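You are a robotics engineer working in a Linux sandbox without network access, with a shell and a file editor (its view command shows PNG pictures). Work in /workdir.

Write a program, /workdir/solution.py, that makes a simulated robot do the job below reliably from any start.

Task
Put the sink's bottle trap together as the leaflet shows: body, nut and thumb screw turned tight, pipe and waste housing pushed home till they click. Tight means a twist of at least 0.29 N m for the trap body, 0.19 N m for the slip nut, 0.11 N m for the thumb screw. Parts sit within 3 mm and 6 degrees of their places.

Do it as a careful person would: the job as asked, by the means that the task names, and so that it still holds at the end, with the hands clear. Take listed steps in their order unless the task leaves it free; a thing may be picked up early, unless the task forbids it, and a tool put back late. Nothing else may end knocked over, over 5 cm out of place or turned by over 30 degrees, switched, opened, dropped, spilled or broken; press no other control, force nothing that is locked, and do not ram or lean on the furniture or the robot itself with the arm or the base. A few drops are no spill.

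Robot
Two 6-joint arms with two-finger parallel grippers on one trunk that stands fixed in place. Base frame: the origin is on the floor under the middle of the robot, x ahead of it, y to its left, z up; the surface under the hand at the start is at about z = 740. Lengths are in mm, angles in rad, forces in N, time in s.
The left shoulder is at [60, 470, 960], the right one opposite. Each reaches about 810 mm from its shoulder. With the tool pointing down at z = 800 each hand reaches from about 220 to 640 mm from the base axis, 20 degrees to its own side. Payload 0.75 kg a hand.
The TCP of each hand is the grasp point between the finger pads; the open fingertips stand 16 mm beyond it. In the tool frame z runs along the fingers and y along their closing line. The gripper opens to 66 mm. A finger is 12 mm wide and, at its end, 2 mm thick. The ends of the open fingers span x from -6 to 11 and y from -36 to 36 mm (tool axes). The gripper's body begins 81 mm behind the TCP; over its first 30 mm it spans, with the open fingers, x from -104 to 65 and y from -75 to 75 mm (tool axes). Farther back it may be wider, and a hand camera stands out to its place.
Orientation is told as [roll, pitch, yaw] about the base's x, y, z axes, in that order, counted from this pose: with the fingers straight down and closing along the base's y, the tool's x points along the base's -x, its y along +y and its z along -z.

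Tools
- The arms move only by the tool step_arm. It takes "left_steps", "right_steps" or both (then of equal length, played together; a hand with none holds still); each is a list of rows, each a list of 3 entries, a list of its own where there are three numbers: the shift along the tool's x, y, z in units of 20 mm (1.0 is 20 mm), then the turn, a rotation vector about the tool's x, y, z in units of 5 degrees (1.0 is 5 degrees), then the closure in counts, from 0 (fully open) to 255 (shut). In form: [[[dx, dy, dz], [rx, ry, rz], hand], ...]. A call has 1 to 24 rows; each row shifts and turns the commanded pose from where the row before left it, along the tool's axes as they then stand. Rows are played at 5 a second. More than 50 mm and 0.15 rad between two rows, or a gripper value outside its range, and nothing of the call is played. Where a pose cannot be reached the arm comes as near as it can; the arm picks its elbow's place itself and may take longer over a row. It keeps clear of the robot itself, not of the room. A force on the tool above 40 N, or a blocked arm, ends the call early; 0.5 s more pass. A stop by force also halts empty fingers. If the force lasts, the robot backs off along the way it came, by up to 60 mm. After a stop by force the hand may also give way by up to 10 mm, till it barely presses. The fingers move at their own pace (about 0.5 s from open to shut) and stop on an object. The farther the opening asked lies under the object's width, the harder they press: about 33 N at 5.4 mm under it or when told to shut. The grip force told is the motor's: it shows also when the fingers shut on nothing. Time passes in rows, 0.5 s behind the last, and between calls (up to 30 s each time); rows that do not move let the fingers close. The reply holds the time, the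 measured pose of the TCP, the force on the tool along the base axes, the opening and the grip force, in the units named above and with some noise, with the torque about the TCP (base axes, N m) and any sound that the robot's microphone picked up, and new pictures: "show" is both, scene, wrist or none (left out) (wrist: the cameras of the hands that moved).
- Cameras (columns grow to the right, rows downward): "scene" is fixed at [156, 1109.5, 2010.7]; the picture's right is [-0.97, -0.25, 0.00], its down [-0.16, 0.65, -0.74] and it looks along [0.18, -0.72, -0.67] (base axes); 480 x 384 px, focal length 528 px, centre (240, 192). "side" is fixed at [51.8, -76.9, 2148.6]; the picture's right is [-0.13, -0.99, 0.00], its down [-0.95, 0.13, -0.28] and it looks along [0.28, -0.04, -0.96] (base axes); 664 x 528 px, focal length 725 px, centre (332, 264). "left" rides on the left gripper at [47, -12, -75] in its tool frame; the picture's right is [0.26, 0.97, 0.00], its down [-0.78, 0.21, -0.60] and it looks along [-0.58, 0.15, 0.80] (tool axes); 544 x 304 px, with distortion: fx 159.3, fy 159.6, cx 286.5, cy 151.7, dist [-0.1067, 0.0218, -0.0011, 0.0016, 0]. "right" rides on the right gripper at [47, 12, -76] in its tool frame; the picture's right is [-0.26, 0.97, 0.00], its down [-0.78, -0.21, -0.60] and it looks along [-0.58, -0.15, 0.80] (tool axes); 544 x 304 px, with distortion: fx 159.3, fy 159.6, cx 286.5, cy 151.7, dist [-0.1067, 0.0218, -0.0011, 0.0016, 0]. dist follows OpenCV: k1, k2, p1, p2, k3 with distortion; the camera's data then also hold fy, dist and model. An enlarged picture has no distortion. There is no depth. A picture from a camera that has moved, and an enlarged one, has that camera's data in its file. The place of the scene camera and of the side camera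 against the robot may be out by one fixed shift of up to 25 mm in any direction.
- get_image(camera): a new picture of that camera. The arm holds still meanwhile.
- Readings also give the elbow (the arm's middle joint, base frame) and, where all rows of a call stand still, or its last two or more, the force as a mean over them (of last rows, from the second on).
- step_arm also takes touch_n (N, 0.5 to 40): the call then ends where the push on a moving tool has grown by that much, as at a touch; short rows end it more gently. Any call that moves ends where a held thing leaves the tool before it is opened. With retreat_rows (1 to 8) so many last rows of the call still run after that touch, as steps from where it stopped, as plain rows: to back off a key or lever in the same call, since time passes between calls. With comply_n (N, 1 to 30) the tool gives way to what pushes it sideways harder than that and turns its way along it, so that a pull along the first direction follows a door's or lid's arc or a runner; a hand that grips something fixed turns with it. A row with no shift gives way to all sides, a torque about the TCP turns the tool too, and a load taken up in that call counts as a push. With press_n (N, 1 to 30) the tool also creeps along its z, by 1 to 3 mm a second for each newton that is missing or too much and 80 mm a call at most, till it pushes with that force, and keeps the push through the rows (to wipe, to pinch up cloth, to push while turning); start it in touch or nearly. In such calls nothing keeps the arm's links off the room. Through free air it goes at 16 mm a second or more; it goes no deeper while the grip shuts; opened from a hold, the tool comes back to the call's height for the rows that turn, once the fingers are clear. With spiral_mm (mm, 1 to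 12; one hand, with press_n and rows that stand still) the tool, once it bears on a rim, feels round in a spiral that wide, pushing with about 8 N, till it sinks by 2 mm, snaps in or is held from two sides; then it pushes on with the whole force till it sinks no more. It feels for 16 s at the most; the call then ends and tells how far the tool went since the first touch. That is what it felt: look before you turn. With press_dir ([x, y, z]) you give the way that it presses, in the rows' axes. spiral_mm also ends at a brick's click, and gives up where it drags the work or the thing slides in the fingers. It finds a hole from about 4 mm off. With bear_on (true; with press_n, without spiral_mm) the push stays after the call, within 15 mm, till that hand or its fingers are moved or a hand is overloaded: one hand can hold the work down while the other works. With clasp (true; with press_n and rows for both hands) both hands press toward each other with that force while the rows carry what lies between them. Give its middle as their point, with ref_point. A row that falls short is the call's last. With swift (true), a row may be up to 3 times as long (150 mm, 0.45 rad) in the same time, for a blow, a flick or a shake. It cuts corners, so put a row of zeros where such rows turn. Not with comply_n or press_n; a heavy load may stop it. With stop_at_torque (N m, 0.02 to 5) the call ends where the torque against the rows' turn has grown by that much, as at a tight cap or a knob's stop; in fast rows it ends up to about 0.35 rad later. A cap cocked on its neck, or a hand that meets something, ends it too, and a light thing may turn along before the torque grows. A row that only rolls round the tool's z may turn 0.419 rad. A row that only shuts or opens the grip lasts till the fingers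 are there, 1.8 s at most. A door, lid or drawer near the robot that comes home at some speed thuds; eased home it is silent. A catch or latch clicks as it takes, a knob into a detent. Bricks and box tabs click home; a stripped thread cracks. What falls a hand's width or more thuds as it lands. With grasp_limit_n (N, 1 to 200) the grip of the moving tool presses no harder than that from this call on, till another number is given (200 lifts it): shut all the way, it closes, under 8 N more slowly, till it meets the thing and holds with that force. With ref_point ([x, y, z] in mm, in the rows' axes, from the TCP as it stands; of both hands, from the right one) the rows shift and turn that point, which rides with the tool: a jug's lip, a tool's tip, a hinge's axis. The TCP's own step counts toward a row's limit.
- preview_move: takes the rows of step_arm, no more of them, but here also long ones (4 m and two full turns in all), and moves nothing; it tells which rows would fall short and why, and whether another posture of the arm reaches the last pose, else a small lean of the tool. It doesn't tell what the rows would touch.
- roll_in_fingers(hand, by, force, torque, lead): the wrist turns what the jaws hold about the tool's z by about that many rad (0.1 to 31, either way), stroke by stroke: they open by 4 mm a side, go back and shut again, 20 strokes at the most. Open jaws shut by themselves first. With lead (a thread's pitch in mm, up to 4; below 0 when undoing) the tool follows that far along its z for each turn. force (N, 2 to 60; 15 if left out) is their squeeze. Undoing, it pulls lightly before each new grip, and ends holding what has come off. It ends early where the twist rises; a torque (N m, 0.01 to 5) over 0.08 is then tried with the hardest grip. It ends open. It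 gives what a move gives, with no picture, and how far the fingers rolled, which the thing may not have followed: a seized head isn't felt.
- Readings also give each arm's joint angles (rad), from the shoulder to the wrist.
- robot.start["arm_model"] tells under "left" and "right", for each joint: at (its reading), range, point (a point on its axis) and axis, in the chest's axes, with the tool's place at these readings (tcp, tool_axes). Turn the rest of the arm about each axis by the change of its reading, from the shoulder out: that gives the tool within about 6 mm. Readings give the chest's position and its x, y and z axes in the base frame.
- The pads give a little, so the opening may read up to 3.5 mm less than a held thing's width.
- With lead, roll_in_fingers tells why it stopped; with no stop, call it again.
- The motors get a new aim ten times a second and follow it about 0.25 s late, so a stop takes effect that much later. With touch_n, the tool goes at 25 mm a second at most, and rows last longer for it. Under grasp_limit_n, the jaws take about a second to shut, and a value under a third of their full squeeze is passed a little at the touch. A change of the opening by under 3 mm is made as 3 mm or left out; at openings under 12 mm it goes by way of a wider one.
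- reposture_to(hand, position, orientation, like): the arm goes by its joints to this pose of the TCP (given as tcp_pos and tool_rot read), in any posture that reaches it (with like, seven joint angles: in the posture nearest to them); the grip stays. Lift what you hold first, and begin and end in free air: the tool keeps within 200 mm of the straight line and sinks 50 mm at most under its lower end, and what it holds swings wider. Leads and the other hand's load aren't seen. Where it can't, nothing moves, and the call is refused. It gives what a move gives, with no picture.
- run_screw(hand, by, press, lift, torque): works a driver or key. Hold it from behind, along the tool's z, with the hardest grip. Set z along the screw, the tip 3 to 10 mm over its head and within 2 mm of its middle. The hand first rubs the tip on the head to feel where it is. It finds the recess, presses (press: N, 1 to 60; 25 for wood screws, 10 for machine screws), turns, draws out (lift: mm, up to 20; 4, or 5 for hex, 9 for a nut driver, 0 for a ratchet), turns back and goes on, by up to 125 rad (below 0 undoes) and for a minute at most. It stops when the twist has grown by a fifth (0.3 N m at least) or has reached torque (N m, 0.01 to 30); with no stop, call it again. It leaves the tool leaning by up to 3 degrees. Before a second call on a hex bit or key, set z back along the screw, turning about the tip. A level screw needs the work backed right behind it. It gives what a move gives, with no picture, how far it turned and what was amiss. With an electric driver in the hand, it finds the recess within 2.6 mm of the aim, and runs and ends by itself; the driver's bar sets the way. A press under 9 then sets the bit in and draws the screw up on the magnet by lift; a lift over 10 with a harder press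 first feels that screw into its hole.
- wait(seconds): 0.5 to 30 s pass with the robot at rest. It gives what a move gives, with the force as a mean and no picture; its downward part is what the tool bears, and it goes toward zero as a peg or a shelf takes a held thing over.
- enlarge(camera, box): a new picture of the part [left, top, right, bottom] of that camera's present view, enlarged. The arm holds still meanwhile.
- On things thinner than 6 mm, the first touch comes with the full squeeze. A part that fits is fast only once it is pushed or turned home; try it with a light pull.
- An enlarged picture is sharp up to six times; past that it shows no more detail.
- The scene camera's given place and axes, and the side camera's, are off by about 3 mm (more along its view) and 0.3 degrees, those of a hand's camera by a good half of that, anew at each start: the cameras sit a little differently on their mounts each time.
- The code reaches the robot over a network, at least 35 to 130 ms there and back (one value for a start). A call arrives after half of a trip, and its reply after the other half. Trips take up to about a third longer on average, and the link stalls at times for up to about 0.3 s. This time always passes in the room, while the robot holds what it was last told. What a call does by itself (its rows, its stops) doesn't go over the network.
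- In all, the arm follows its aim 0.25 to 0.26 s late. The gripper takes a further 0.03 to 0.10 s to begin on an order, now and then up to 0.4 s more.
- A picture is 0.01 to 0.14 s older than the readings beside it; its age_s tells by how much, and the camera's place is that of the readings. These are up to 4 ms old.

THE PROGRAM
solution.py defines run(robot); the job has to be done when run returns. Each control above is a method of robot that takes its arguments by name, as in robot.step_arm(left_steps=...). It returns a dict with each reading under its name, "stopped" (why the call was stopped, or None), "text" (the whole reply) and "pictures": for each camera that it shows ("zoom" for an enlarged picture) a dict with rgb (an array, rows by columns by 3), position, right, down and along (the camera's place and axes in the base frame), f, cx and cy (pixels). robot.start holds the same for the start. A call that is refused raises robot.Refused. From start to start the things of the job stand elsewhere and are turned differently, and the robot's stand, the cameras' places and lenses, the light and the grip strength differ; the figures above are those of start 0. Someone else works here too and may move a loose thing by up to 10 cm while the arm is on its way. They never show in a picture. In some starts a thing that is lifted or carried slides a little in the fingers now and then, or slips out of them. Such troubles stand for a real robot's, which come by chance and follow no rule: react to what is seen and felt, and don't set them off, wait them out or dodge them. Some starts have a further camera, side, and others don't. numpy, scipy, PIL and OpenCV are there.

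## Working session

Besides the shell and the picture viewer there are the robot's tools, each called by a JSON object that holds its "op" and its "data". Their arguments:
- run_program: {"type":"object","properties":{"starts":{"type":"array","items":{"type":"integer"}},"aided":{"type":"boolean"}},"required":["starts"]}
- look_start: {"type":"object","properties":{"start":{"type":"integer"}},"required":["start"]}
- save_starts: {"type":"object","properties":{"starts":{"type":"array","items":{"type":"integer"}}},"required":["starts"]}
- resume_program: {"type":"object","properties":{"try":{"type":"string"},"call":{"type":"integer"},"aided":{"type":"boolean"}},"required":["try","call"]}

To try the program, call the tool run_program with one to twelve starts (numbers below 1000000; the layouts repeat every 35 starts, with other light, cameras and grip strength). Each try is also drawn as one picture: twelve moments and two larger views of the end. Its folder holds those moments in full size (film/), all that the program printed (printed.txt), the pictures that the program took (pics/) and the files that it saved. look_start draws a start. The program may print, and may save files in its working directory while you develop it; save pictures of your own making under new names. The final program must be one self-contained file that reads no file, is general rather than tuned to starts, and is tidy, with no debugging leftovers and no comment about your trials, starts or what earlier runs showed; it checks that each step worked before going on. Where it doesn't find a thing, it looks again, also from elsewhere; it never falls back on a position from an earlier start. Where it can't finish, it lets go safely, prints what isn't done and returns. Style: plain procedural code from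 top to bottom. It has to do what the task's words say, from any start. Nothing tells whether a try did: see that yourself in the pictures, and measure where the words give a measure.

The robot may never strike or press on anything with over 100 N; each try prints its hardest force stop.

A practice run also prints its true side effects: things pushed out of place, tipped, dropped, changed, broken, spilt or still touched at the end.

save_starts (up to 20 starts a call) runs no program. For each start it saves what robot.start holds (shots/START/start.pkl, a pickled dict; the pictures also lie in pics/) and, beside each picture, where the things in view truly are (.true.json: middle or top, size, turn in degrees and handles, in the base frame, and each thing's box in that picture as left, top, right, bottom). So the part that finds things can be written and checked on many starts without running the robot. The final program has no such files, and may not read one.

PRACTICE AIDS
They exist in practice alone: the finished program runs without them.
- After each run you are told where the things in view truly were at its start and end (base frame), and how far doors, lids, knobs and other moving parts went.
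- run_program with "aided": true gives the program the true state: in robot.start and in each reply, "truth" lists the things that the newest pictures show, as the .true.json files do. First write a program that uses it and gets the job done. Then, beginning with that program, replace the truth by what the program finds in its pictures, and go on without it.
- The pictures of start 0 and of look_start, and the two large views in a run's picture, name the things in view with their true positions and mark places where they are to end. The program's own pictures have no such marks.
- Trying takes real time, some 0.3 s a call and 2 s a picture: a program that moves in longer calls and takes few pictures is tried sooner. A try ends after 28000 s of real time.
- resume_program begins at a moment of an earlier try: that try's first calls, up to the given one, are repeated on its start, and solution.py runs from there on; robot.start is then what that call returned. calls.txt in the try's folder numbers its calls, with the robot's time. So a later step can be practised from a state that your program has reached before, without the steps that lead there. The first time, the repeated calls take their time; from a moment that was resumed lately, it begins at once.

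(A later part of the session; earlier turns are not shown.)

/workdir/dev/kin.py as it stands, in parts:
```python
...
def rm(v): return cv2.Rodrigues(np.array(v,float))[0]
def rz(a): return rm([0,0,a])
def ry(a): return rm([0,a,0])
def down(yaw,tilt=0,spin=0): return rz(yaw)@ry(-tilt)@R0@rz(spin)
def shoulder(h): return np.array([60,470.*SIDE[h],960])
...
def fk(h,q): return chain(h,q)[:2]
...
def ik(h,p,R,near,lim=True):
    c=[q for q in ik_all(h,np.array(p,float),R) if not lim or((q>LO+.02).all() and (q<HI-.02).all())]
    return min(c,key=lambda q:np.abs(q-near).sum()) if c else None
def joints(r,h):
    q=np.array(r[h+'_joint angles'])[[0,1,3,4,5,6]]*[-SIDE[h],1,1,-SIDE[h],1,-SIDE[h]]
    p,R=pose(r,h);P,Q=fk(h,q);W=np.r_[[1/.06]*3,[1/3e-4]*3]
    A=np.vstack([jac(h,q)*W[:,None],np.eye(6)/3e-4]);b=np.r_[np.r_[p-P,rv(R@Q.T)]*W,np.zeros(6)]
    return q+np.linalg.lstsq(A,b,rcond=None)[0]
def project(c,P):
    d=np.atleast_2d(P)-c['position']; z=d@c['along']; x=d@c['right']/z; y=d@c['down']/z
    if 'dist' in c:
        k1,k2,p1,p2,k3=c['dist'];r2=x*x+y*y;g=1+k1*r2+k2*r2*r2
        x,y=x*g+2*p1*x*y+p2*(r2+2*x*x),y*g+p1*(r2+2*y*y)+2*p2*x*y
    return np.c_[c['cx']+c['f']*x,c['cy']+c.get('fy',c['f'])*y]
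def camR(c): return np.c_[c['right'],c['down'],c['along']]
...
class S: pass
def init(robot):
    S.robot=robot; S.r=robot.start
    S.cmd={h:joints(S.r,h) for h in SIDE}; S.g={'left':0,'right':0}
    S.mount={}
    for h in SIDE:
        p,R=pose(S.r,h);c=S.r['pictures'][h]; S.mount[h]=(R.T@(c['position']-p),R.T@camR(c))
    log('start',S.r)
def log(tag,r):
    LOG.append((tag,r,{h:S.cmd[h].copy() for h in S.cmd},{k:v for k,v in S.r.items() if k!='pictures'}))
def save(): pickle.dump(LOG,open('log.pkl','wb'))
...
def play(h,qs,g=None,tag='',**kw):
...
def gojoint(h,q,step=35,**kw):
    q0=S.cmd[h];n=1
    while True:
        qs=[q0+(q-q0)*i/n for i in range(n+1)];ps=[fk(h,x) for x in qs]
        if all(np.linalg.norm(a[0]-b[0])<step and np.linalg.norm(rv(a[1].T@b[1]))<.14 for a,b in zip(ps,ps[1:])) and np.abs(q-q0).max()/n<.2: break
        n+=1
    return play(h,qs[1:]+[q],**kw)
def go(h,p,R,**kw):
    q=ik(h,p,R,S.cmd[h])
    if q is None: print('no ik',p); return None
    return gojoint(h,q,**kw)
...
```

```bash
cd /workdir && cat dev/kin.py > solution.py && cat >> solution.py <<'E'
def rep(h,tag=''): pass
def run(robot):
    init(robot); h='right'
    try:
        gojoint('left',np.array([.3,-.2,1.7,0,1.64,0]))
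        q=ik(h,[480,-470,950],down(0),S.cmd[h]); gojoint(h,q); play(h,[q]*5)
        for j in (5,4):
            for d in [1]*35+[-1]*35:
                play(h,[S.cmd[h]+d*.001*np.eye(6)[j]],tag=f'j{j}')
        for d in [1]*35+[-1]*35:
            p,R=fk(h,S.cmd[h]);play(h,[ik(h,p,ry(d*.001)@R,S.cmd[h])],tag='jr')
        for d in [1]*30:
            p,R=fk(h,S.cmd[h]);play(h,[ik(h,p+[.2,0,0],R,S.cmd[h])],tag='jx')
    finally: save()
E
cat > tmp/b3.py <<'E'
import sys;sys.path.insert(0,'/workdir/dev')
from kin import *
from PIL import Image,ImageDraw
L=pickle.load(open(sys.argv[1]+'/log.pkl','rb'));h='right'
D=[(joints(r,h),cmd[h],r[h+'_force']) for tag,r,cmd,_ in L if ' j' in tag]
q=np.array([d[0] for d in D]);c=np.array([d[1] for d in D]);F=np.array([d[2] for d in D])
im=Image.new('RGB',(1500,1200),'white');d=ImageDraw.Draw(im);sx=1500/len(D)
for k,j in enumerate((1,2,3,4,5)):
    y0=120+k*220;m=(c[:,j].max()+c[:,j].min())/2;s=min(5000,200/(np.ptp(c[:,j])+1e-3))
    d.text((0,y0),f'q{j+1} {s/1000:.1f}px/mrad',fill='black')
    for v,col in((c,'red'),(q,'blue')): d.line([(i*sx,y0-(x-m)*s) for i,x in enumerate(v[:,j])],fill=col)
d.line([(i*sx,1150-x*4) for i,x in enumerate(F[:,0])],fill='green')
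im.save('tmp/m1.png')
E
```

```text
(no output)
```

{"op": "run_program", "data": {"starts": [0]}}

```text
start 0: the program ran to its end; ended at 194 s after 243 calls; force stops 0; side effects: none; picture: runs/011_start0/film.png
truly, at the start (base frame, mm): trap bowl middle [441.0, -137.0, 773.0], turned -108.0 degrees; bowl seal middle [396.0, -16.0, 763.0], turned -90.0 degrees; pipe washer middle [396.0, 74.0, 765.0], turned -90.0 degrees; waste gasket middle [397.0, -276.0, 764.0], turned -90.0 degrees; waste strainer middle [350.0, -445.0, 758.0], turned -138.0 degrees; trap body middle [540.0, -26.0, 777.0], turned 26.0 degrees; slip nut middle [563.0, 165.0, 761.0], turned 123.0 degrees; inlet pipe middle [547.0, -156.0, 770.0], turned 149.0 degrees; waste housing middle [552.0, -381.0, 771.0], turned 104.0 degrees; thumb screw middle [532.0, -473.0, 764.0], turned -20.0 degrees; trap board middle [456.0, -146.0, 754.0], turned -90.0 degrees
truly, at the end (base frame, mm): trap bowl middle [441.0, -137.0, 773.0], turned -108.0 degrees; bowl seal middle [396.0, -16.0, 763.0], turned -90.0 degrees; pipe washer middle [396.0, 74.0, 765.0], turned -90.0 degrees; waste gasket middle [397.0, -276.0, 764.0], turned -90.0 degrees; waste strainer middle [350.0, -445.0, 758.0], turned -138.0 degrees; trap body middle [540.0, -26.0, 777.0], turned 26.0 degrees; slip nut middle [563.0, 165.0, 761.0], turned 123.0 degrees; inlet pipe middle [547.0, -156.0, 770.0], turned 149.0 degrees; waste housing middle [552.0, -381.0, 771.0], turned 104.0 degrees; thumb screw middle [532.0, -473.0, 764.0], turned -20.0 degrees; trap board middle [456.0, -146.0, 754.0], turned -90.0 degrees
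```

```bash
cd /workdir && rm tmp/m1.png; python tmp/b3.py runs/011_start0
```

```text
(no output)
```

View /workdir/tmp/m1.png

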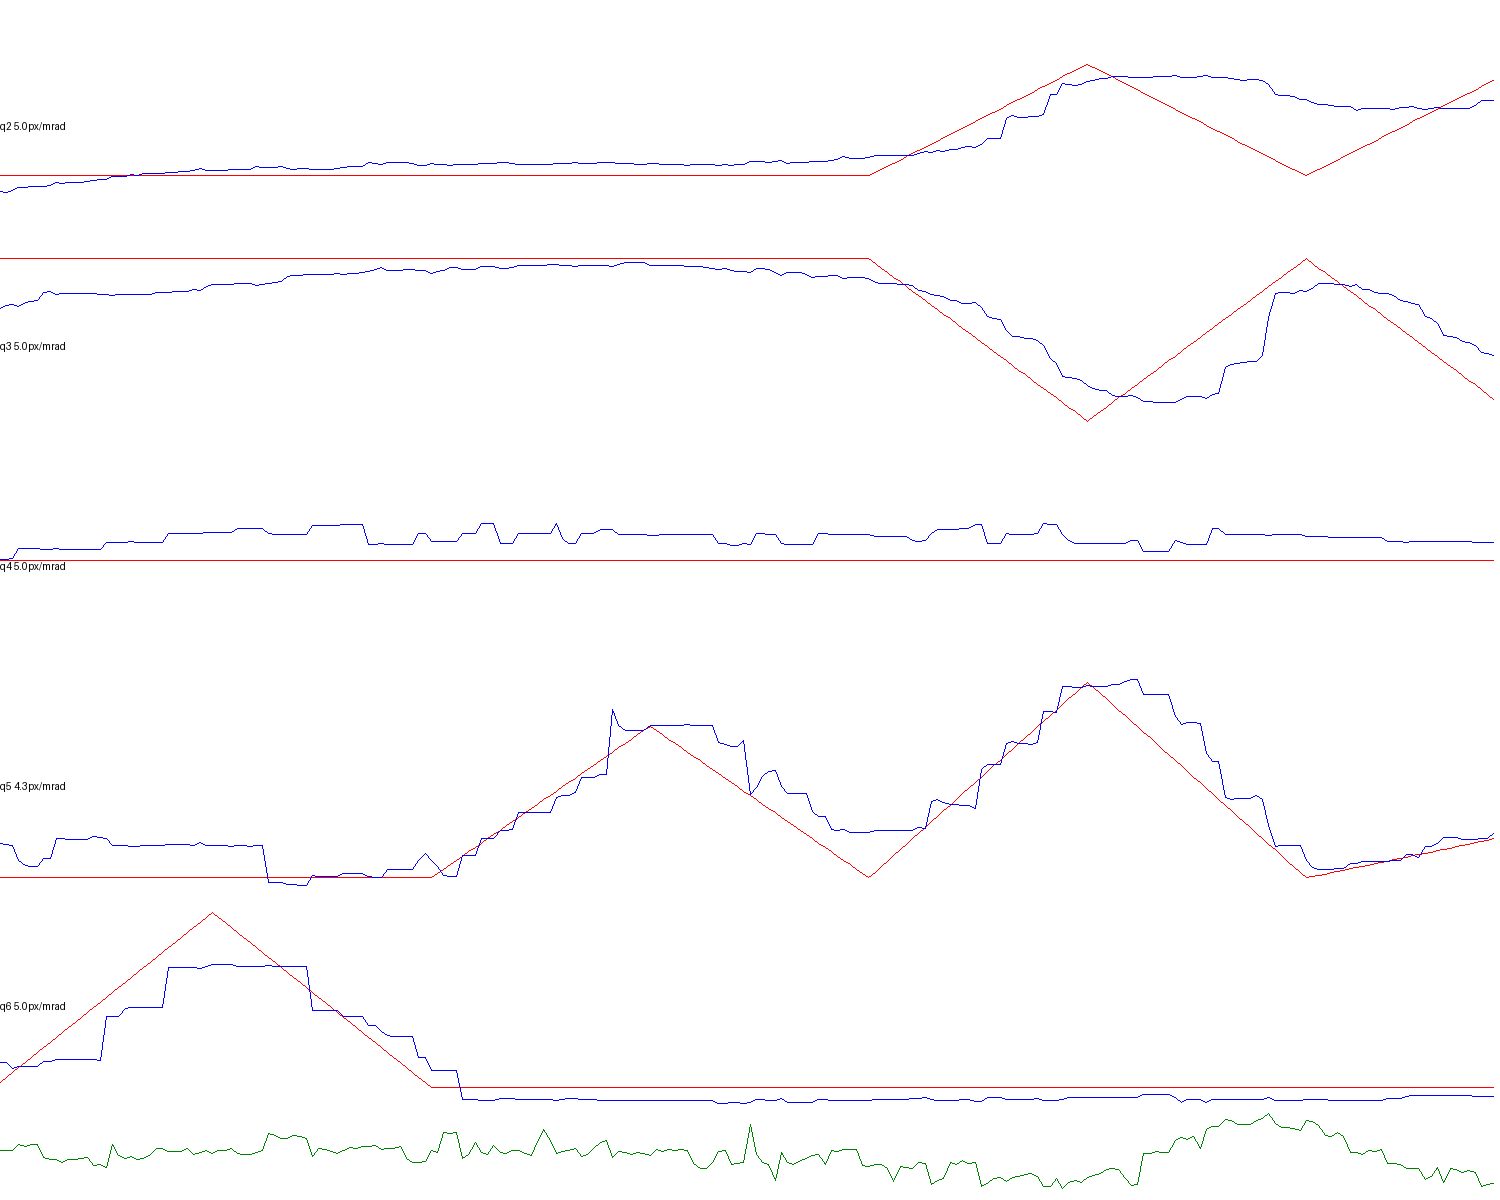

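```bash
cd /workdir && cat dev/kin.py > solution.py && cat >> solution.py <<'E'
def rep(h,tag=''): pass
def run(robot):
    init(robot); h='right'; rs=np.random.RandomState(1);f=open('o.txt','w')
    try:
        gojoint('left',np.array([.3,-.2,1.7,0,1.64,0]))
        for k in range(6):
            b=rs.uniform(.5,1.1);d=rs.uniform(430,550);X=shoulder(h)+[d*np.cos(b),d*np.sin(b),0];X[2]=rs.uniform(850,950)
            R=down(b,0,rs.uniform(-1.5,1.5))@rm(rs.randn(3)*.02);B=rz(b)
            go(h,X+[0,0,65],R);c=X+[0,0,33];go(h,c,R);out=[];last=None
            for i in range(22):
                e=B.T@(X-fk(h,joints(S.r,h))[0]);s=3 if -e[2]>14 else 1.5
                g=1 if last is None or abs(last-e[1])>.15 else 2;last=e[1]
                c=c+B@[np.clip(.7*e[0],-.3*s,.25*s),np.clip(g*e[1],-1.2,1.2)*(abs(e[1])>.12),-s]
                play(h,[ik(h,c,R,S.cmd[h])],tag=f't{k}')
                p,Q=fk(h,joints(S.r,h));out.append(np.r_[B.T@(p-X),S.r[h+'_force'][2]])
                if p[2]<X[2]-2: break
            out=np.array(out);print('d',int(d),int(X[2]),file=f)
            for i in range(4): print('  ','rtzF'[i],' '.join(f'{v:4.1f}' for v in out[:,i]),file=f)
    finally: save();f.close()
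E
```

```text
(no output)
```

{"op": "run_program", "data": {"starts": [0,9]}}

```text
start 0: the program ran to its end; ended at 115 s after 122 calls; force stops 0; side effects: none; picture: runs/012_start0/film.png
truly, at the start (base frame, mm): trap bowl middle [441.0, -137.0, 773.0], turned -108.0 degrees; bowl seal middle [396.0, -16.0, 763.0], turned -90.0 degrees; pipe washer middle [396.0, 74.0, 765.0], turned -90.0 degrees; waste gasket middle [397.0, -276.0, 764.0], turned -90.0 degrees; waste strainer middle [350.0, -445.0, 758.0], turned -138.0 degrees; trap body middle [540.0, -26.0, 777.0], turned 26.0 degrees; slip nut middle [563.0, 165.0, 761.0], turned 123.0 degrees; inlet pipe middle [547.0, -156.0, 770.0], turned 149.0 degrees; waste housing middle [552.0, -381.0, 771.0], turned 104.0 degrees; thumb screw middle [532.0, -473.0, 764.0], turned -20.0 degrees; trap board middle [456.0, -146.0, 754.0], turned -90.0 degrees
truly, at the end (base frame, mm): trap bowl middle [441.0, -137.0, 773.0], turned -108.0 degrees; bowl seal middle [396.0, -16.0, 763.0], turned -90.0 degrees; pipe washer middle [396.0, 74.0, 765.0], turned -90.0 degrees; waste gasket middle [397.0, -276.0, 764.0], turned -90.0 degrees; waste strainer middle [350.0, -445.0, 758.0], turned -138.0 degrees; trap body middle [540.0, -26.0, 777.0], turned 26.0 degrees; slip nut middle [563.0, 165.0, 761.0], turned 123.0 degrees; inlet pipe middle [547.0, -156.0, 770.0], turned 149.0 degrees; waste housing middle [552.0, -381.0, 771.0], turned 104.0 degrees; thumb screw middle [532.0, -473.0, 764.0], turned -20.0 degrees; trap board middle [456.0, -146.0, 754.0], turned -90.0 degrees

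start 9: the program ran to its end; ended at 115 s after 122 calls; force stops 0; side effects: none; picture: runs/012_start9/film.png
truly, at the start (base frame, mm): trap bowl middle [404.0, 60.0, 773.0], turned -103.0 degrees; bowl seal middle [387.0, 145.0, 763.0], turned -91.0 degrees; pipe washer middle [388.0, 235.0, 765.0], turned -91.0 degrees; waste gasket middle [383.0, -115.0, 764.0], turned -91.0 degrees; waste strainer middle [305.0, -215.0, 758.0], turned -53.0 degrees; trap body middle [571.0, 198.0, 777.0], turned -66.0 degrees; slip nut middle [453.0, 276.0, 761.0], turned -175.0 degrees; inlet pipe middle [579.0, -92.0, 770.0], turned 13.0 degrees; waste housing middle [463.0, -226.0, 771.0], turned -19.0 degrees; thumb screw middle [503.0, -311.0, 764.0], turned 114.0 degrees; trap board middle [445.0, 14.0, 754.0], turned -91.0 degrees
truly, at the end (base frame, mm): trap bowl middle [404.0, 60.0, 773.0], turned -103.0 degrees; bowl seal middle [387.0, 145.0, 763.0], turned -91.0 degrees; pipe washer middle [388.0, 235.0, 765.0], turned -91.0 degrees; waste gasket middle [383.0, -115.0, 764.0], turned -91.0 degrees; waste strainer middle [305.0, -215.0, 758.0], turned -53.0 degrees; trap body middle [571.0, 198.0, 777.0], turned -66.0 degrees; slip nut middle [453.0, 276.0, 761.0], turned -175.0 degrees; inlet pipe middle [579.0, -92.0, 770.0], turned 13.0 degrees; waste housing middle [463.0, -226.0, 771.0], turned -19.0 degrees; thumb screw middle [503.0, -311.0, 764.0], turned 114.0 degrees; trap board middle [445.0, 14.0, 754.0], turned -91.0 degrees
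```

```bash
cd /workdir && cat runs/012_start*/o.txt
```

```text
d 516 850
   r  2.8  1.3  0.1  0.8 -0.1 -0.3 -0.3  0.0 -0.3 -0.6 -0.8 -0.4 -0.0  0.3  1.0  1.3  0.6  0.5 -0.4
   t -3.6 -2.8 -1.6 -0.3 -0.1 -0.0 -0.1 -0.0  0.3  0.3  0.3  0.3  0.4  0.3  0.3  0.4 -0.6 -0.5 -0.5
   z 34.0 29.3 26.0 25.3 21.7 19.8 16.1 12.9 11.7  9.8  8.1  6.1  4.7  3.4  3.1  2.3 -0.3 -1.3 -3.5
   F  2.5  2.3  1.8  3.0  2.9  3.1  2.5  2.7  2.1  3.0  2.2  1.7  1.0  2.6  1.6  2.6  3.2  2.9  3.2
d 512 870
   r  2.0  0.9  0.1 -0.5 -0.1  1.1 -1.1 -0.3  0.1  0.3  0.5 -0.3 -0.2 -0.5 -0.4  0.8  0.6  0.5
   t  0.9  0.0 -0.4 -1.3 -1.2 -1.5 -1.4 -1.1 -0.8 -0.1  0.0  0.1  0.2  0.3  0.4 -0.0  0.3  0.5
   z 34.9 30.8 27.5 25.1 22.6 19.0 14.7 13.0 11.2  9.7  8.8  6.5  5.9  3.2  1.3  0.5 -0.9 -2.5
   F  2.9  3.3  3.5  3.0  2.6  2.9  2.8  3.3  1.7  3.4  3.0  2.5  3.3  2.6  1.5  3.9  2.6  3.4
d 453 930
   r  0.6  0.7  0.8  0.7 -0.0 -0.6  0.5  0.2  0.6 -0.7 -0.4  0.2  0.1  0.4  0.2 -0.8 -0.7  0.3  0.4
   t  0.5 -0.7 -0.4 -0.7 -0.7 -0.9 -0.6 -0.5  0.1  0.2  0.1  0.3  0.2  0.4  0.4  0.4  0.4  0.2  0.2
   z 33.5 31.7 29.2 25.6 22.0 19.2 16.4 13.4 11.7  9.3  7.9  7.2  5.6  3.8  2.3  0.1 -0.9 -2.0 -3.0
   F  2.2  4.1  2.9  4.0  3.0  2.8  3.6  3.0  3.2  2.4  3.8  3.6  3.8  3.5  3.3  2.7  3.3  4.4  3.7
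d 493 919
   r  0.6  0.1  0.2  0.5  0.4  0.7 -0.2  0.4 -0.2 -0.2 -0.6 -0.3  0.0 -0.2  0.9 -0.2 -0.1  0.1  0.2
   t -2.5 -2.6 -1.5  0.1  0.2  0.1  0.4  0.3  0.3  0.3  0.3  0.5  0.2  0.2  0.1  0.2  0.0  0.0 -0.1
   z 31.9 28.5 26.1 22.6 20.1 16.8 12.8 12.0 10.0  9.1  7.6  7.0  5.0  2.5  1.8 -0.7 -1.4 -2.0 -4.1
   F  2.2  3.6  2.9  2.4  3.1  3.4  3.2  3.1  3.8  2.3  3.1  4.1  3.2  1.9  2.9  3.2  3.5  3.6  3.8
d 520 948
   r  1.1  0.2 -0.4 -0.0  0.1  0.3  0.6  0.8 -0.5 -0.4 -0.1  0.4  0.1 -0.0  0.2 -0.8
   t  0.4  0.2  0.3  0.2 -0.2 -0.3 -0.4 -0.4 -0.5 -0.5 -0.6 -0.4  0.0  0.1  0.2  0.1
   z 22.5 16.6 13.5 13.6 12.4 11.1 11.1  9.5  5.1  5.2  4.0  3.3  2.0  0.4  0.3 -2.9
   F  2.9  2.9  1.3  1.5  1.4  1.6  2.0  2.0  1.2  0.6  2.2  1.8  2.3  1.5  1.8  2.3
d 465 878
   r  0.6  0.6 -0.3  0.0  0.4  0.3  0.3 -0.7 -0.8 -0.5  0.2  0.7  0.0  0.1 -0.5 -0.4  0.1  0.4
   t -3.4 -3.4 -2.1 -1.2  0.2  0.8  0.8  0.6  0.8  0.6  0.7 -0.7 -0.8 -0.8 -0.8 -0.7 -0.3 -0.3
   z 32.6 29.7 26.8 24.0 21.4 18.3 15.9 12.3  9.8  7.6  6.6  5.2  3.5  1.6  0.3 -0.7 -1.7 -2.6
   F  2.5  2.8  2.7  3.5  2.8  3.6  2.7  3.4  4.2  2.0  2.3  2.2  3.4  4.2  1.6  2.4  3.3  2.6
d 516 850
   r  2.6  1.9  0.5 -0.4 -0.5 -0.2  0.2  0.0  0.3  0.2  0.2 -0.4 -0.6  0.1  0.4  0.3 -0.0 -0.5 -0.4
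   t  2.4  0.9  0.4  0.1 -0.5 -0.7 -0.7 -0.8 -0.7 -0.6 -0.8 -0.5 -0.3  0.3  0.9  0.9  1.2  1.2  1.2
   z 37.9 33.6 29.7 27.0 25.1 21.9 19.5 15.9 12.8 11.1  9.3  6.5  4.3  3.7  2.9  2.1  0.4 -0.6 -2.7
   F  3.4  2.9  2.8  2.7  3.9  3.3  3.9  4.1  2.8  2.8  3.3  1.8  1.9  3.0  3.1  3.8  3.0  3.2  2.9
d 512 870
   r  2.0  0.4 -0.2 -0.2 -0.8  0.3  0.4  0.1  0.2 -1.1 -0.6 -0.4  0.5  0.4  0.9  0.5  0.8 -0.8
   t  0.5  0.5  0.5 -0.2 -0.1 -0.3 -0.4 -0.4 -0.5 -0.4 -0.4 -0.5 -0.3 -0.3 -0.2 -0.3  0.0  0.6
   z 37.8 33.3 30.2 27.8 25.5 21.7 18.9 15.0 11.7  8.6  8.3  6.9  4.8  3.6  3.0  1.3 -0.7 -2.9
   F  2.8  2.9  2.1  2.6  2.8  2.9  3.3  3.0  3.0  0.9  2.4  2.4  1.5  2.6  2.4  2.6  3.2  3.0
d 453 930
   r  0.5  1.0 -0.9  0.1 -0.2  0.1  0.6 -0.4  0.0 -0.1  0.4  0.5  0.2 -0.6 -0.9 -0.5 -0.4 -0.1  0.6
   t  1.8  0.8  0.4  0.1  0.0 -0.6 -1.0 -0.9 -1.0 -0.8 -1.0 -0.8  0.2  0.7  0.9  0.9  1.0  1.1  1.0
   z 28.5 26.4 21.4 21.0 18.7 17.8 16.3 13.0 12.8 11.3  9.8  9.1  6.9  5.2  3.9  2.5  1.5 -1.3 -2.6
   F  0.7  1.9  0.7  2.6  1.6  2.5  3.4  2.1  3.5  2.6  3.7  2.5  2.3  3.8  3.3  3.5  2.8  2.6  2.0
d 493 919
   r -0.9 -0.9  0.5  1.6  0.8  0.5  0.3  0.4  0.2  0.5  0.3 -0.1 -0.6 -0.6 -0.4  0.3  0.3 -0.1
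   t -2.5 -2.4  0.2  0.1  0.4  0.5  0.3  0.6  0.6  0.6  0.5  0.4  0.3 -0.0 -0.3 -0.5 -0.4 -0.4
   z 35.1 31.6 30.2 28.2 24.4 20.7 18.8 16.4 12.9 10.5  8.9  7.1  5.5  4.3  1.8  0.8 -0.2 -2.9
   F  2.3  1.5  1.4  2.9  3.4  3.6  3.0  3.1  3.8  3.9  3.4  3.7  3.2  3.5  2.5  3.0  2.6  2.4
d 520 948
   r  0.8 -0.0 -0.2  0.2 -0.4 -0.5 -0.0  0.8  0.1 -1.0 -0.4 -0.3 -0.3  0.2  0.1  0.2 -0.6
   t  3.2  1.4  0.3  0.2  0.0  0.1 -0.7 -0.7 -0.9 -0.9 -0.7 -0.8 -0.7 -0.5  0.4  0.6  0.5
   z 27.6 22.8 19.1 16.8 13.4 12.0 11.7 11.8  8.4  5.2  5.2  3.4  3.4  2.9  0.9 -0.3 -3.2
   F  2.5  2.6  2.1  1.9  2.5  2.4  1.2  1.9  2.8  2.1  1.0  1.8  0.0  2.5  2.7  2.1  2.5
d 465 878
   r  1.5 -0.5 -0.2  0.2  0.7  0.3  0.6 -0.0 -0.1 -0.6 -0.1 -0.2 -0.4  0.4  0.0 -0.2 -0.8 -1.5
   t -2.5 -1.3 -0.6  0.0 -0.1  1.1  1.0  1.2  1.2  1.1  1.2 -1.3 -1.2 -1.2 -1.3 -1.3 -1.3  1.1
   z 36.8 32.7 30.1 27.1 24.8 21.8 19.1 16.7 13.1 11.5  8.9  7.8  5.9  4.8  2.3  1.3  0.0 -3.2
   F  2.8  3.9  2.3  3.5  2.9  3.6  3.4  3.3  3.0  3.5  3.1  4.0  2.2  3.7  3.4  3.5  3.2  1.8
```

```bash
mkdir -p /workdir/src && cd /workdir
cat > src/1_geometry.py <<'E'
"""Puts the bottle trap together in the leaflet's order.

The hand cameras find the parts by fitting their outlines. Every fit also refines a model of
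each arm's own errors, so that the arms can be steered by their joint readings.
Lengths are in mm, angles in rad, poses are 4x4 matrices.
"""
import itertools
from types import SimpleNamespace as Record

import cv2
import numpy as np
from numpy.linalg import norm
from scipy.spatial import ConvexHull

# ---------------------------------------------------------------- geometry

X, Y, Z = np.eye(3)
PI = np.pi


def rot(vector):
    return cv2.Rodrigues(np.array(vector, float))[0]


def rotvec(matrix):
    return cv2.Rodrigues(np.array(matrix[:3, :3]))[0].ravel()


def frame(turn=np.eye(3), place=(0, 0, 0)):
    pose = np.eye(4)
    pose[:3, :3], pose[:3, 3] = turn, place
    return pose


def shift(vector):
    return frame(place=vector)


def inv(pose):
    return frame(pose[:3, :3].T, -pose[:3, 3] @ pose[:3, :3])


def apply(pose, points):
    return np.asarray(points) @ pose[:3, :3].T + pose[:3, 3]


def unit(vector):
    return vector / (norm(vector, axis=-1, keepdims=True) + 1e-12)


def skew(v):
    return np.array([[0, -v[2], v[1]], [v[2], 0, -v[0]], [-v[1], v[0], 0]])


def angle(a, b):
    return np.arccos(np.clip(unit(a) @ unit(b), -1, 1))


def heading(yaw):
    return np.array([np.cos(yaw), np.sin(yaw), 0])


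def twisted(pose, twist, about):
    """The pose shifted by twist[:3] and turned by twist[3:] about a point."""
    turn = rot(twist[3:])
    return frame(turn, about + twist[:3] - turn @ about) @ pose


def carry_twist(source, target):
    """Maps a twist about one point to the same motion told about another point."""
    matrix = np.eye(6)
    matrix[:3, 3:] = skew(source - target)
    return matrix


def turn_twist(turn):
    matrix = np.zeros((6, 6))
    matrix[:3, :3] = matrix[3:, 3:] = turn
    return matrix


def pointing(yaw, tilt=0.0, spin=0.0):
    """Tool axes: fingers down, then raised by tilt toward yaw, then rolled by spin."""
    return rot(Z * yaw) @ rot(Y * (PI - tilt)) @ rot(Z * spin)


# ---------------------------------------------------------------- the arms

HANDS = ("left", "right")
OTHER = {"left": "right", "right": "left"}
SIDE = {"left": 1, "right": -1}
SHOULDER = {hand: np.array([60.0, 470 * SIDE[hand], 960]) for hand in HANDS}
JOINT_AXES = (2, 1, 1, 2, 1, 2)
LINKS = np.array([[0, 0, 0], [59.55, 0, 300], [0, 0, 0], [0, 0, 300], [0, 0, 0], [0, 0, 199.75]])
JOINT_LOW = np.array([-3.0, -1.75, 0.30, -2.95, 0.25, -3.0])
JOINT_HIGH = np.array([3.0, 1.20, 3.05, 2.95, 2.15, 3.0])

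# An arm's errors: joint offsets, shift and turn of its foot, shift and turn of its camera.
ERROR_SPREAD = np.tile([.02, .015, .015, .04, .02, .04] + [3] * 3 + [.01] * 3 + [2] * 3 + [.008] * 3, 2)
ERROR_SLOT = {"left": slice(0, 18), "right": slice(18, 36)}

state = Record()


def chain(hand, joints):
    """The tool's pose by the motors' readings, and each joint's axis and place."""
    turn, place, axes, places = np.eye(3), SHOULDER[hand], [], []
    for value, axis, link in zip(joints, JOINT_AXES, LINKS):
        axes.append(turn[:, axis])
        places.append(place)
        turn = turn @ rot((X, Y, Z)[axis] * value)
        place = place + turn @ link
    return frame(turn, place), np.array(axes), np.array(places)


def read_pose(hand, joints):
    return chain(hand, joints)[0]


def jacobian(hand, joints):
    pose, axes, places = chain(hand, joints)
    return np.vstack([np.cross(axes, pose[:3, 3] - places).T, axes.T])


def read_joints(hand, pose):
    """The joints at which the motors would read this pose; None out of reach."""
    wrist = apply(pose, -LINKS[5]) - SHOULDER[hand]
    upper, fore, crank = norm(LINKS[1]), norm(LINKS[3]), np.arctan2(LINKS[1, 0], LINKS[1, 2])
    cosine = (wrist @ wrist - upper ** 2 - fore ** 2) / (2 * upper * fore)
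    if abs(cosine) > 1:
        return None
    bend = np.arccos(cosine)
    waist = np.arctan2(wrist[1], wrist[0])
    lean = np.arctan2(norm(wrist[:2]), wrist[2]) - np.arctan2(fore * np.sin(bend), upper + fore * cosine)
    m = (rot(Z * waist) @ rot(Y * (lean + bend))).T @ pose[:3, :3]
    return np.array([waist, lean - crank, bend + crank, np.arctan2(m[1, 2], m[0, 2]),
                     np.arccos(np.clip(m[2, 2], -1, 1)), np.arctan2(m[2, 1], -m[2, 0])])


def foot_pose(hand):
    return twisted(np.eye(4), state.errors[ERROR_SLOT[hand]][6:12], SHOULDER[hand])


def tool_pose(hand, joints=None):
    """Where the tool truly is at these joint readings."""
    joints = state.joints[hand] if joints is None else joints
    return foot_pose(hand) @ read_pose(hand, joints + state.errors[ERROR_SLOT[hand]][:6])


def joints_for(hand, pose):
    """The joint readings that truly put the tool at this pose; None where there are none."""
    joints = read_joints(hand, inv(foot_pose(hand)) @ pose)
    if joints is None:
        return None
    joints = joints - state.errors[ERROR_SLOT[hand]][:6]
    return joints if (joints > JOINT_LOW).all() and (joints < JOINT_HIGH).all() else None


def camera_mount(hand):
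    mount = state.mount[hand]
    return twisted(mount, state.errors[ERROR_SLOT[hand]][12:], mount[:3, 3])


def bearing(hand, place):
    return np.arctan2(place[1] - SHOULDER[hand][1], place[0] - SHOULDER[hand][0])


def reach(hand, place):
    return norm((place - SHOULDER[hand])[:2])


E
python - <<'E'
import sys;sys.path.insert(0,'dev')
exec(open('src/1_geometry.py').read())
import pickle
s=pickle.load(open('shots/0/start.pkl','rb'))
print(s['arm_model']['left'].keys() if isinstance(s['arm_model']['left'],dict) else s['arm_model']['left'])
print(s['arm_model']['left'])
print({k:v for k,v in s['pictures']['left'].items() if k!='rgb'})
L=pickle.load(open('runs/003_start0/log.pkl','rb'))
for i in (41,42,43): print({k:v for k,v in L[i][1]['pictures']['zoom'].items() if k in('f','cx','cy','fy')},L[i][1]['text'])
for z in (-60,-30,0,50,100,200):
    print(z,max(r for r in range(400,620) if (q:=read_joints('left',frame(pointing(0),SHOULDER['left']+[r,0,z-199.75]))) is not None and q[1]<1.21))
E
grep -n enlarge runs/003_start0/calls.txt | head
```

```text
dict_keys(['at', 'range', 'point', 'axis', 'slides', 'tcp', 'tool_axes'])
{'at': [0.97424, 0.6072, 0.0, 0.96901, 0.0014, 1.58965, 0.96813], 'range': [[-3.05433, 3.05433], [-1.81514, 1.22173], [0.0, 0.0], [0.03491, 3.10669], [-3.05433, 3.05433], [-1.8326, 2.19911], [-3.05433, 3.05433]], 'point': [[60.0, 470.0, -48.1], [60.0, 470.0, 0.0], [60.0, 470.0, 0.0], [183.7, 287.9, 212.4], [296.0, 122.5, 211.3], [352.2, 39.7, 210.8], [350.6, 41.8, 106.0]], 'axis': [[0.0, 0.0, -1.0], [0.8273, 0.5618, 0.0], [0.0, 0.0, 0.0], [0.8273, 0.5618, 0.0], [-0.5618, 0.8273, 0.0054], [0.8273, 0.5618, -0.0015], [0.0149, -0.0193, 0.9997]], 'slides': [False, False, False, False, False, False, False], 'tcp': [349.3, 43.6, 11.1], 'tool_axes': [[-0.9999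, 0.0051, 0.0142], [0.0054, 0.9998, 0.0192], [-0.0141, 0.0193, -0.9997]]}
{'position': array([ 303.4,   29.4, 1046.5]), 'right': array([-0.2492,  0.9682,  0.0219]), 'down': array([0.7851, 0.1887, 0.5899]), 'along': array([ 0.567 ,  0.1642, -0.8072]), 'f': 159.3, 'cx': 286.5, 'cy': 151.7, 'fy': 159.6, 'dist': array([-0.1067,  0.0218, -0.0011,  0.0016,  0.    ]), 'model': 'radial', 'age_s': 0.023}
{'f': 252.6, 'cx': 275.0, 'cy': 239.1} 1.59 times; it has an f, cx and cy of its own
{'f': 473.8, 'cx': 273.9, 'cy': 251.9} 2.97 times; it has an f, cx and cy of its own
{'f': 1516.3, 'cx': 383.9, 'cy': 506.1} 9.52 times; it has an f, cx and cy of its own
-60 580
-30 590
0 597
50 601
100 597
200 571
41:41 32.3 s enlarge
42:42 32.3 s enlarge
43:43 32.4 s enlarge
44:44 32.5 s enlarge
45:45 32.5 s enlarge
47:47 36.1 s enlarge
48:48 36.2 s enlarge
50:50 38.9 s enlarge
51:51 39.0 s enlarge
53:53 40.8 s enlarge
```

```bash
cd /workdir && cat > src/2_parts.py <<'E'
# ---------------------------------------------------------------- the parts' shapes

TABLE_TOP, BOARD_TOP = 740.0, 752.0

# Sections of the round parts: radius, height, and whether that corner shows as an edge
# (-1: neither it nor the side that follows is a real outline).
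PROFILES = {
    "bowl": [(0, 0, 0), (26, 0, 1), (26, 27, 0), (29, 27, 1), (29, 30, 1), (24.3, 30, 0), (24.3, 41.2, 1),
             (23, 43, 1), (20.9, 43, 1), (20.9, 3, 0), (0, 3, 0)],
    "seal": [(25, 0, 0), (28.5, 0, 1), (28.5, 3, 1), (25, 3, 1)],
    "body": [(25.4, 0, 1), (28.5, 0, 1), (28.5, 14, 1), (27.6, 14, 0), (27.6, 61, 1), (25.7, 63, 1), (23.1, 63, 0),
             (23.1, 78, 1), (20.9, 78, 1), (20.9, 74.5, 0), (16.4, 74.5, 1), (16.4, 58, 0), (24.7, 58, 0)],
    "washer": [(16.4, 0, 0), (20.5, 0, 1), (20.5, 6, 1), (17.5, 6, 1), (16.4, 5, 1)],
    "nut": [(23.8, 0, 1), (27.5, 0, 1), (27.5, 18, 1), (26.5, 19, 1), (17.5, 19, 1), (16.7, 18, 0), (16.7, 16, 1),
            (23.8, 16, 0)],
    "pipe": [(13, 0, 1), (15, 0, 1), (16, 1.2, 1), (16, 67, 0), (19, 67, 1), (19, 71, 1), (16, 71, 0),
             (16, 83.8, 1), (15, 85, 1), (13, 85, 1)],
    "housing": [(16.7, 0, 0), (19.8, 0, 1), (19.8, 18.4, 0), (28.5, 27, 1), (28.5, 36, 1), (21.2, 36, 0),
                (21.2, 38, 1), (20.4, 39, 1), (18.2, 39, 1), (18.2, 20, 0)],
    "gasket": [(22, 0, 0), (28.5, 0, 1), (28.5, 4, 1), (22, 4, 1)],
    "strainer": [(3.8, 0, 0), (17, 0, 1), (17, 9.5, 0), (29, 9.5, 1), (29, 11, 0), (28.2, 12, 1), (16.4, 12, 1),
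                 (15.6, 11, 0), (15.6, 2, 0), (3.8, 2, 1)],
    "screw": [(0, 0, 0), (2, 0, 1), (3, 1, 0), (3, 14, 0), (7, 14, 1), (7, 25, 0), (12, 25, 1), (12, 36.2, 1),
              (11, 37, 1), (0, 37, 0)],
    "block": [(3.8, 0, 0), (15, 0, -1), (15, 16, 0), (3.8, 16, 1)],
}
OUTLET = [(12, 20, 0), (15, 20, 0), (15, 51.5, 1), (12, 51.5, 1)]
BOSS = [(3, 20, 0), (7, 20, -1), (7, 28, 1), (3, 28, 1)]


def make_shape(pieces, lines=()):
    """Round pieces, each with its pose in the shape's frame, and straight edges."""
    pieces = [(np.array(profile, float), pose) for profile, pose in pieces]
    rims = [apply(pose, [r * heading(yaw) + z * Z for r, z, _ in profile for yaw in np.arange(16) * PI / 8])
            for profile, pose in pieces]
    points = np.vstack(rims + [np.array(line) for line in lines])
    hull = points[ConvexHull(points).vertices]
    middle = Z * (hull[:, 2].min() + hull[:, 2].max()) / 2
    return Record(pieces=pieces, lines=lines, hull=hull, middle=middle, height=hull[:, 2].max(),
                  size=norm(hull - middle, axis=1).max())


def part_shape(name):
    pieces, lines = [(PROFILES[name], np.eye(4))], []
    if name == "body":
        pieces.append((OUTLET, frame(rot(Y * PI / 2), Z * 38)))
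    if name == "housing":
        pieces.append((BOSS, np.eye(4)))
    if name == "block":
        corners = [21.2 * heading(PI / 4 + k * PI / 2) + 16 * Z for k in range(5)]
        lines = list(zip(corners, corners[1:]))
    return make_shape(pieces, lines)


SHAPES = {name: part_shape(name) for name in PROFILES}


def ray_hits(shape, origins, ways):
    """How far along each ray it crosses the shape's faces (nan for a miss)."""
    found = []
    for profile, pose in shape.pieces:
        a, b = profile[:, :2], np.roll(profile[:, :2], -1, 0)
        flat = a[:, 1] == b[:, 1]
        slope = (b[:, 0] - a[:, 0]) / np.where(flat, 1, b[:, 1] - a[:, 1])
        px, py, pz = apply(inv(pose), origins).T[:, :, None]
        dx, dy, dz = (ways @ pose[:3, :3]).T[:, :, None]
        r0, r1 = a[:, 0] + slope * (pz - a[:, 1]), slope * dz
        qa, qb, qc = dx * dx + dy * dy - r1 * r1, px * dx + py * dy - r0 * r1, px * px + py * py - r0 * r0
        with np.errstate(all="ignore"):
            root = np.sqrt(qb * qb - qa * qc)
            for t in ((root - qb) / qa, (-root - qb) / qa):
                z = pz + t * dz
                found.append(np.where(~flat & ((z - a[:, 1]) * (z - b[:, 1]) <= 0), t, np.nan))
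            t = (a[flat, 1] - pz) / dz
            r = np.hypot(px + t * dx, py + t * dy)
            found.append(np.where((r - a[flat, 0]) * (r - b[flat, 0]) <= 0, t, np.nan))
    return np.hstack(found)


def piece_edges(profile, eye, gap):
    """Rows of point, direction and outward normal along a round piece's rims and flanks."""
    sides = np.roll(profile[:, :2], -1, 0) - profile[:, :2]
    lengths = norm(sides, axis=1)
    normals = np.c_[sides[:, 1], -sides[:, 0]] / lengths[:, None]
    rows = []
    for i, (r, z, shows) in enumerate(profile):
        if shows > 0:
            count = max(12, int(2 * PI * r / gap))
            yaw = np.arange(count) * 2 * PI / count
            out = np.stack([np.cos(yaw), np.sin(yaw), 0 * yaw], 1)
            corner = normals[i] + normals[i - 1]
            rows.append(np.stack([r * out + z * Z, out @ skew(-Z), corner[0] * out + corner[1] * Z], 1))
        if shows >= 0 and normals[i, 0] > .3 and lengths[i] > 1.2:
            cosine = (r - normals[i, 1] / normals[i, 0] * (eye[2] - z)) / (norm(eye[:2]) + 1e-9)
            for sign in (1, -1) if abs(cosine) < 1 else ():
                out = heading(np.arctan2(eye[1], eye[0]) + sign * np.arccos(cosine))
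                along = sides[i, 0] * out + sides[i, 1] * Z
                count = max(1, int(lengths[i] / gap))
                flank = np.tile([r * out + z * Z, along / lengths[i], normals[i, 0] * out + normals[i, 1] * Z],
                                (count, 1, 1))
                flank[:, 0] += (np.arange(count)[:, None] + .5) / count * along
                rows.append(flank)
    return np.concatenate(rows)


def outline(shape, pose, gap):
    """The edges that a camera sees of a shape at this pose in its frame: points, directions, weights."""
    eye = inv(pose)[:3, 3]
    rows = []
    for profile, place in shape.pieces:
        rows.append(piece_edges(profile, apply(inv(place), eye), gap) @ place[:3, :3].T)
        rows[-1][:, 0] += place[:3, 3]
    for a, b in shape.lines:
        rows.append([[point, unit(b - a), Z] for point in np.linspace(a, b, int(norm(b - a) / gap))])
    points, ways, normals = np.concatenate(rows).transpose(1, 0, 2)
    hits = ray_hits(shape, points + .03 * normals, unit(eye - points))
    seen = ~(hits > 0).any(1)
    weights = np.where(~(hits < 0).any(1), 1, np.where((hits > -1.5).any(1), .4, .8))
    return apply(pose, points[seen]), ways[seen] @ pose[:3, :3].T, weights[seen]


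# A finger's corners in the tool frame, y counted outward from its pad.
FINGER = np.array([(x, y, z) for xs, ys, z in (((-6, 8), (0, 3), 16), ((-19, 19), (2, 28), -40), ((-21, 21), (0, 42), -70))
                   for x in xs for y in ys], float)


def finger_corners(width):
    return [(FINGER + Y * width / 2) * [1, sign, 1] for sign in (1, -1)]


# ---------------------------------------------------------------- where things are

def new_thing(name, pose, spread, hand=None, shape=None):
    """A belief about a part's pose: in the room, or in the tool frame of the hand that holds it."""
    shape = shape or SHAPES[name]
    spread = np.array(spread, float)
    return Record(name=name, shape=shape, hand=hand, guess=pose, spread=spread, twist=np.zeros(6), sightings=[],
                  pivot=12 * Z if hand else apply(pose, shape.middle), gain=np.zeros((6, 36)), cov=np.diag(spread ** 2))


def own_pose(thing):
    return twisted(thing.guess, thing.twist, thing.pivot)


def pose_of(thing):
    return tool_pose(thing.hand) @ own_pose(thing) if thing.hand else own_pose(thing)


def middle_of(thing):
    return apply(pose_of(thing), thing.shape.middle)


def arm_effect(hand, joints, point):
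    """How a point that rides on the tool moves with the arm's joint and foot errors."""
    _, axes, places = chain(hand, joints + state.errors[ERROR_SLOT[hand]][:6])
    return np.hstack([np.vstack([np.cross(axes, point - places).T, axes.T]), carry_twist(SHOULDER[hand], point)])


def expected_view(thing, view):
    """The thing's pose in a camera's frame, and how that depends on the arms' errors and its own."""
    tool = tool_pose(view.hand, view.joints[view.hand])
    camera = tool @ camera_mount(view.hand)
    parent = tool_pose(thing.hand, view.joints[thing.hand]) if thing.hand else np.eye(4)
    pose = parent @ own_pose(thing)
    middle = apply(pose, thing.shape.middle)
    by_arms = np.zeros((6, 36))
    by_arms[:, ERROR_SLOT[view.hand]] = -np.hstack([arm_effect(view.hand, view.joints[view.hand], middle),
                                                    carry_twist(camera[:3, 3], middle) @ turn_twist(tool[:3, :3])])
    if thing.hand:
        by_arms[:, ERROR_SLOT[thing.hand]][:, :12] += arm_effect(thing.hand, view.joints[thing.hand], middle)
    by_own = carry_twist(apply(parent, thing.pivot + thing.twist[:3]), middle) @ turn_twist(parent[:3, :3])
    to_camera = turn_twist(camera[:3, :3].T)
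    return inv(camera) @ pose, to_camera @ by_arms, to_camera @ by_own


def pose_gap(shape, a, b):
    """The twist about the shape's middle that leads from pose b to pose a."""
    return np.r_[apply(a, shape.middle) - apply(b, shape.middle), rotvec(a @ inv(b))]


def adjust(rounds=2):
    """Fits the arms' errors and the things' poses to all sightings so far."""
    for _ in range(rounds):
        normal, pull = np.diag(ERROR_SPREAD ** -2), -state.errors / ERROR_SPREAD ** 2
        for thing in state.sighted:
            block, side = np.zeros((42, 42)), np.zeros(42)
            for sighting in thing.sightings:
                pose, by_arms, by_own = expected_view(thing, sighting)
                miss = sighting.offset - pose_gap(thing.shape, pose, sighting.pose)
                sighting.misfit = miss @ sighting.weight @ miss
                effect = np.hstack([by_arms, by_own])
                weighed = effect.T @ sighting.weight / (1 + sighting.age * sighting.misfit / 20)
                block += weighed @ effect
                side += weighed @ miss
                sighting.age = 1
            thing.cov = np.linalg.inv(block[36:, 36:] + np.diag(thing.spread ** -2))
            thing.gain = thing.cov @ block[36:, :36]
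            step = thing.cov @ (side[36:] - thing.twist / thing.spread ** 2)
            thing.twist = thing.twist + step
            normal += block[:36, :36] - block[:36, 36:] @ thing.gain
            pull += side[:36] - block[:36, 36:] @ step
        state.errors_cov = np.linalg.inv(normal)
        step = state.errors_cov @ pull
        state.errors = state.errors + step
        for thing in state.sighted:
            thing.twist = thing.twist - thing.gain @ step


def add_sighting(thing, sighting):
    if not thing.sightings:
        state.sighted.append(thing)
    thing.sightings.append(sighting)
    adjust()


E
cat > tmp/fing.py <<'E'
import pickle,sys
for f in('1_geometry','2_parts'): exec(open(f'/workdir/src/{f}.py').read())
sys.path.insert(0,'dev');import kin
L=pickle.load(open('runs/003_start0/log.pkl','rb'));ims=[]
for s,h,c,w in [(L[0][1],'left',L[40][1]['pictures']['zoom'],66),(L[0][1],'left',L[53][1]['pictures']['left'],0)]+[(s:=pickle.load(open(f'shots/{i}/start.pkl','rb')),'right',s['pictures']['right'],66) for i in (2,5)]:
    p,R=kin.pose(s,h);c0=s['pictures'][h];M=inv(frame(R,p))@frame(kin.camR(c0),c0['position']);T=frame(kin.camR(c),c['position'])@inv(M)
    im=cv2.resize((255*(c['rgb']/255.)**.55).astype(np.uint8),None,fx=1.8,fy=1.8)
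    for P in finger_corners(w):
        for a,b in [(i,i+4) for i in range(8)]+[(k+i,k+j) for k in(0,4,8) for i,j in((0,1),(1,3),(3,2),(2,0))]:
            Q=apply(T,np.linspace(P[a],P[b],20));d=apply(inv(T@M),Q);Q=Q[norm(d[:,:2],axis=1)<2.2*d[:,2]]
            if len(Q): cv2.polylines(im,[(kin.project(c,Q)*1.8).astype(np.int32)],False,(0,255,0),1)
    ims.append(im[:540])
cv2.imwrite('tmp/m1.png',np.vstack([np.hstack(ims[:2]),np.hstack(ims[2:])])[...,::-1])
E
rm tmp/m1.png; python tmp/fing.py
```

```text
Traceback (most recent call last):
  File "/workdir/tmp/fing.py", line 6, in <module>
    p,R=kin.pose(s,h);c0=s['pictures'][h];M=inv(frame(R,p))@frame(kin.camR(c0),c0['position']);T=frame(kin.camR(c),c['position'])@inv(M)
                         ~~~~~~~~~~~~~^^^
KeyError: 'left'
```

View /workdir/tmp/m1.png

```text
The path /workdir/tmp/m1.png does not exist. Please provide a valid path.
```

```bash
cd /workdir && sed -i "s/(L\[0\]\[1\],/(pickle.load(open('shots\/0\/start.pkl','rb')),/g" tmp/fing.py; python tmp/fing.py
```

```text
(no output)
```

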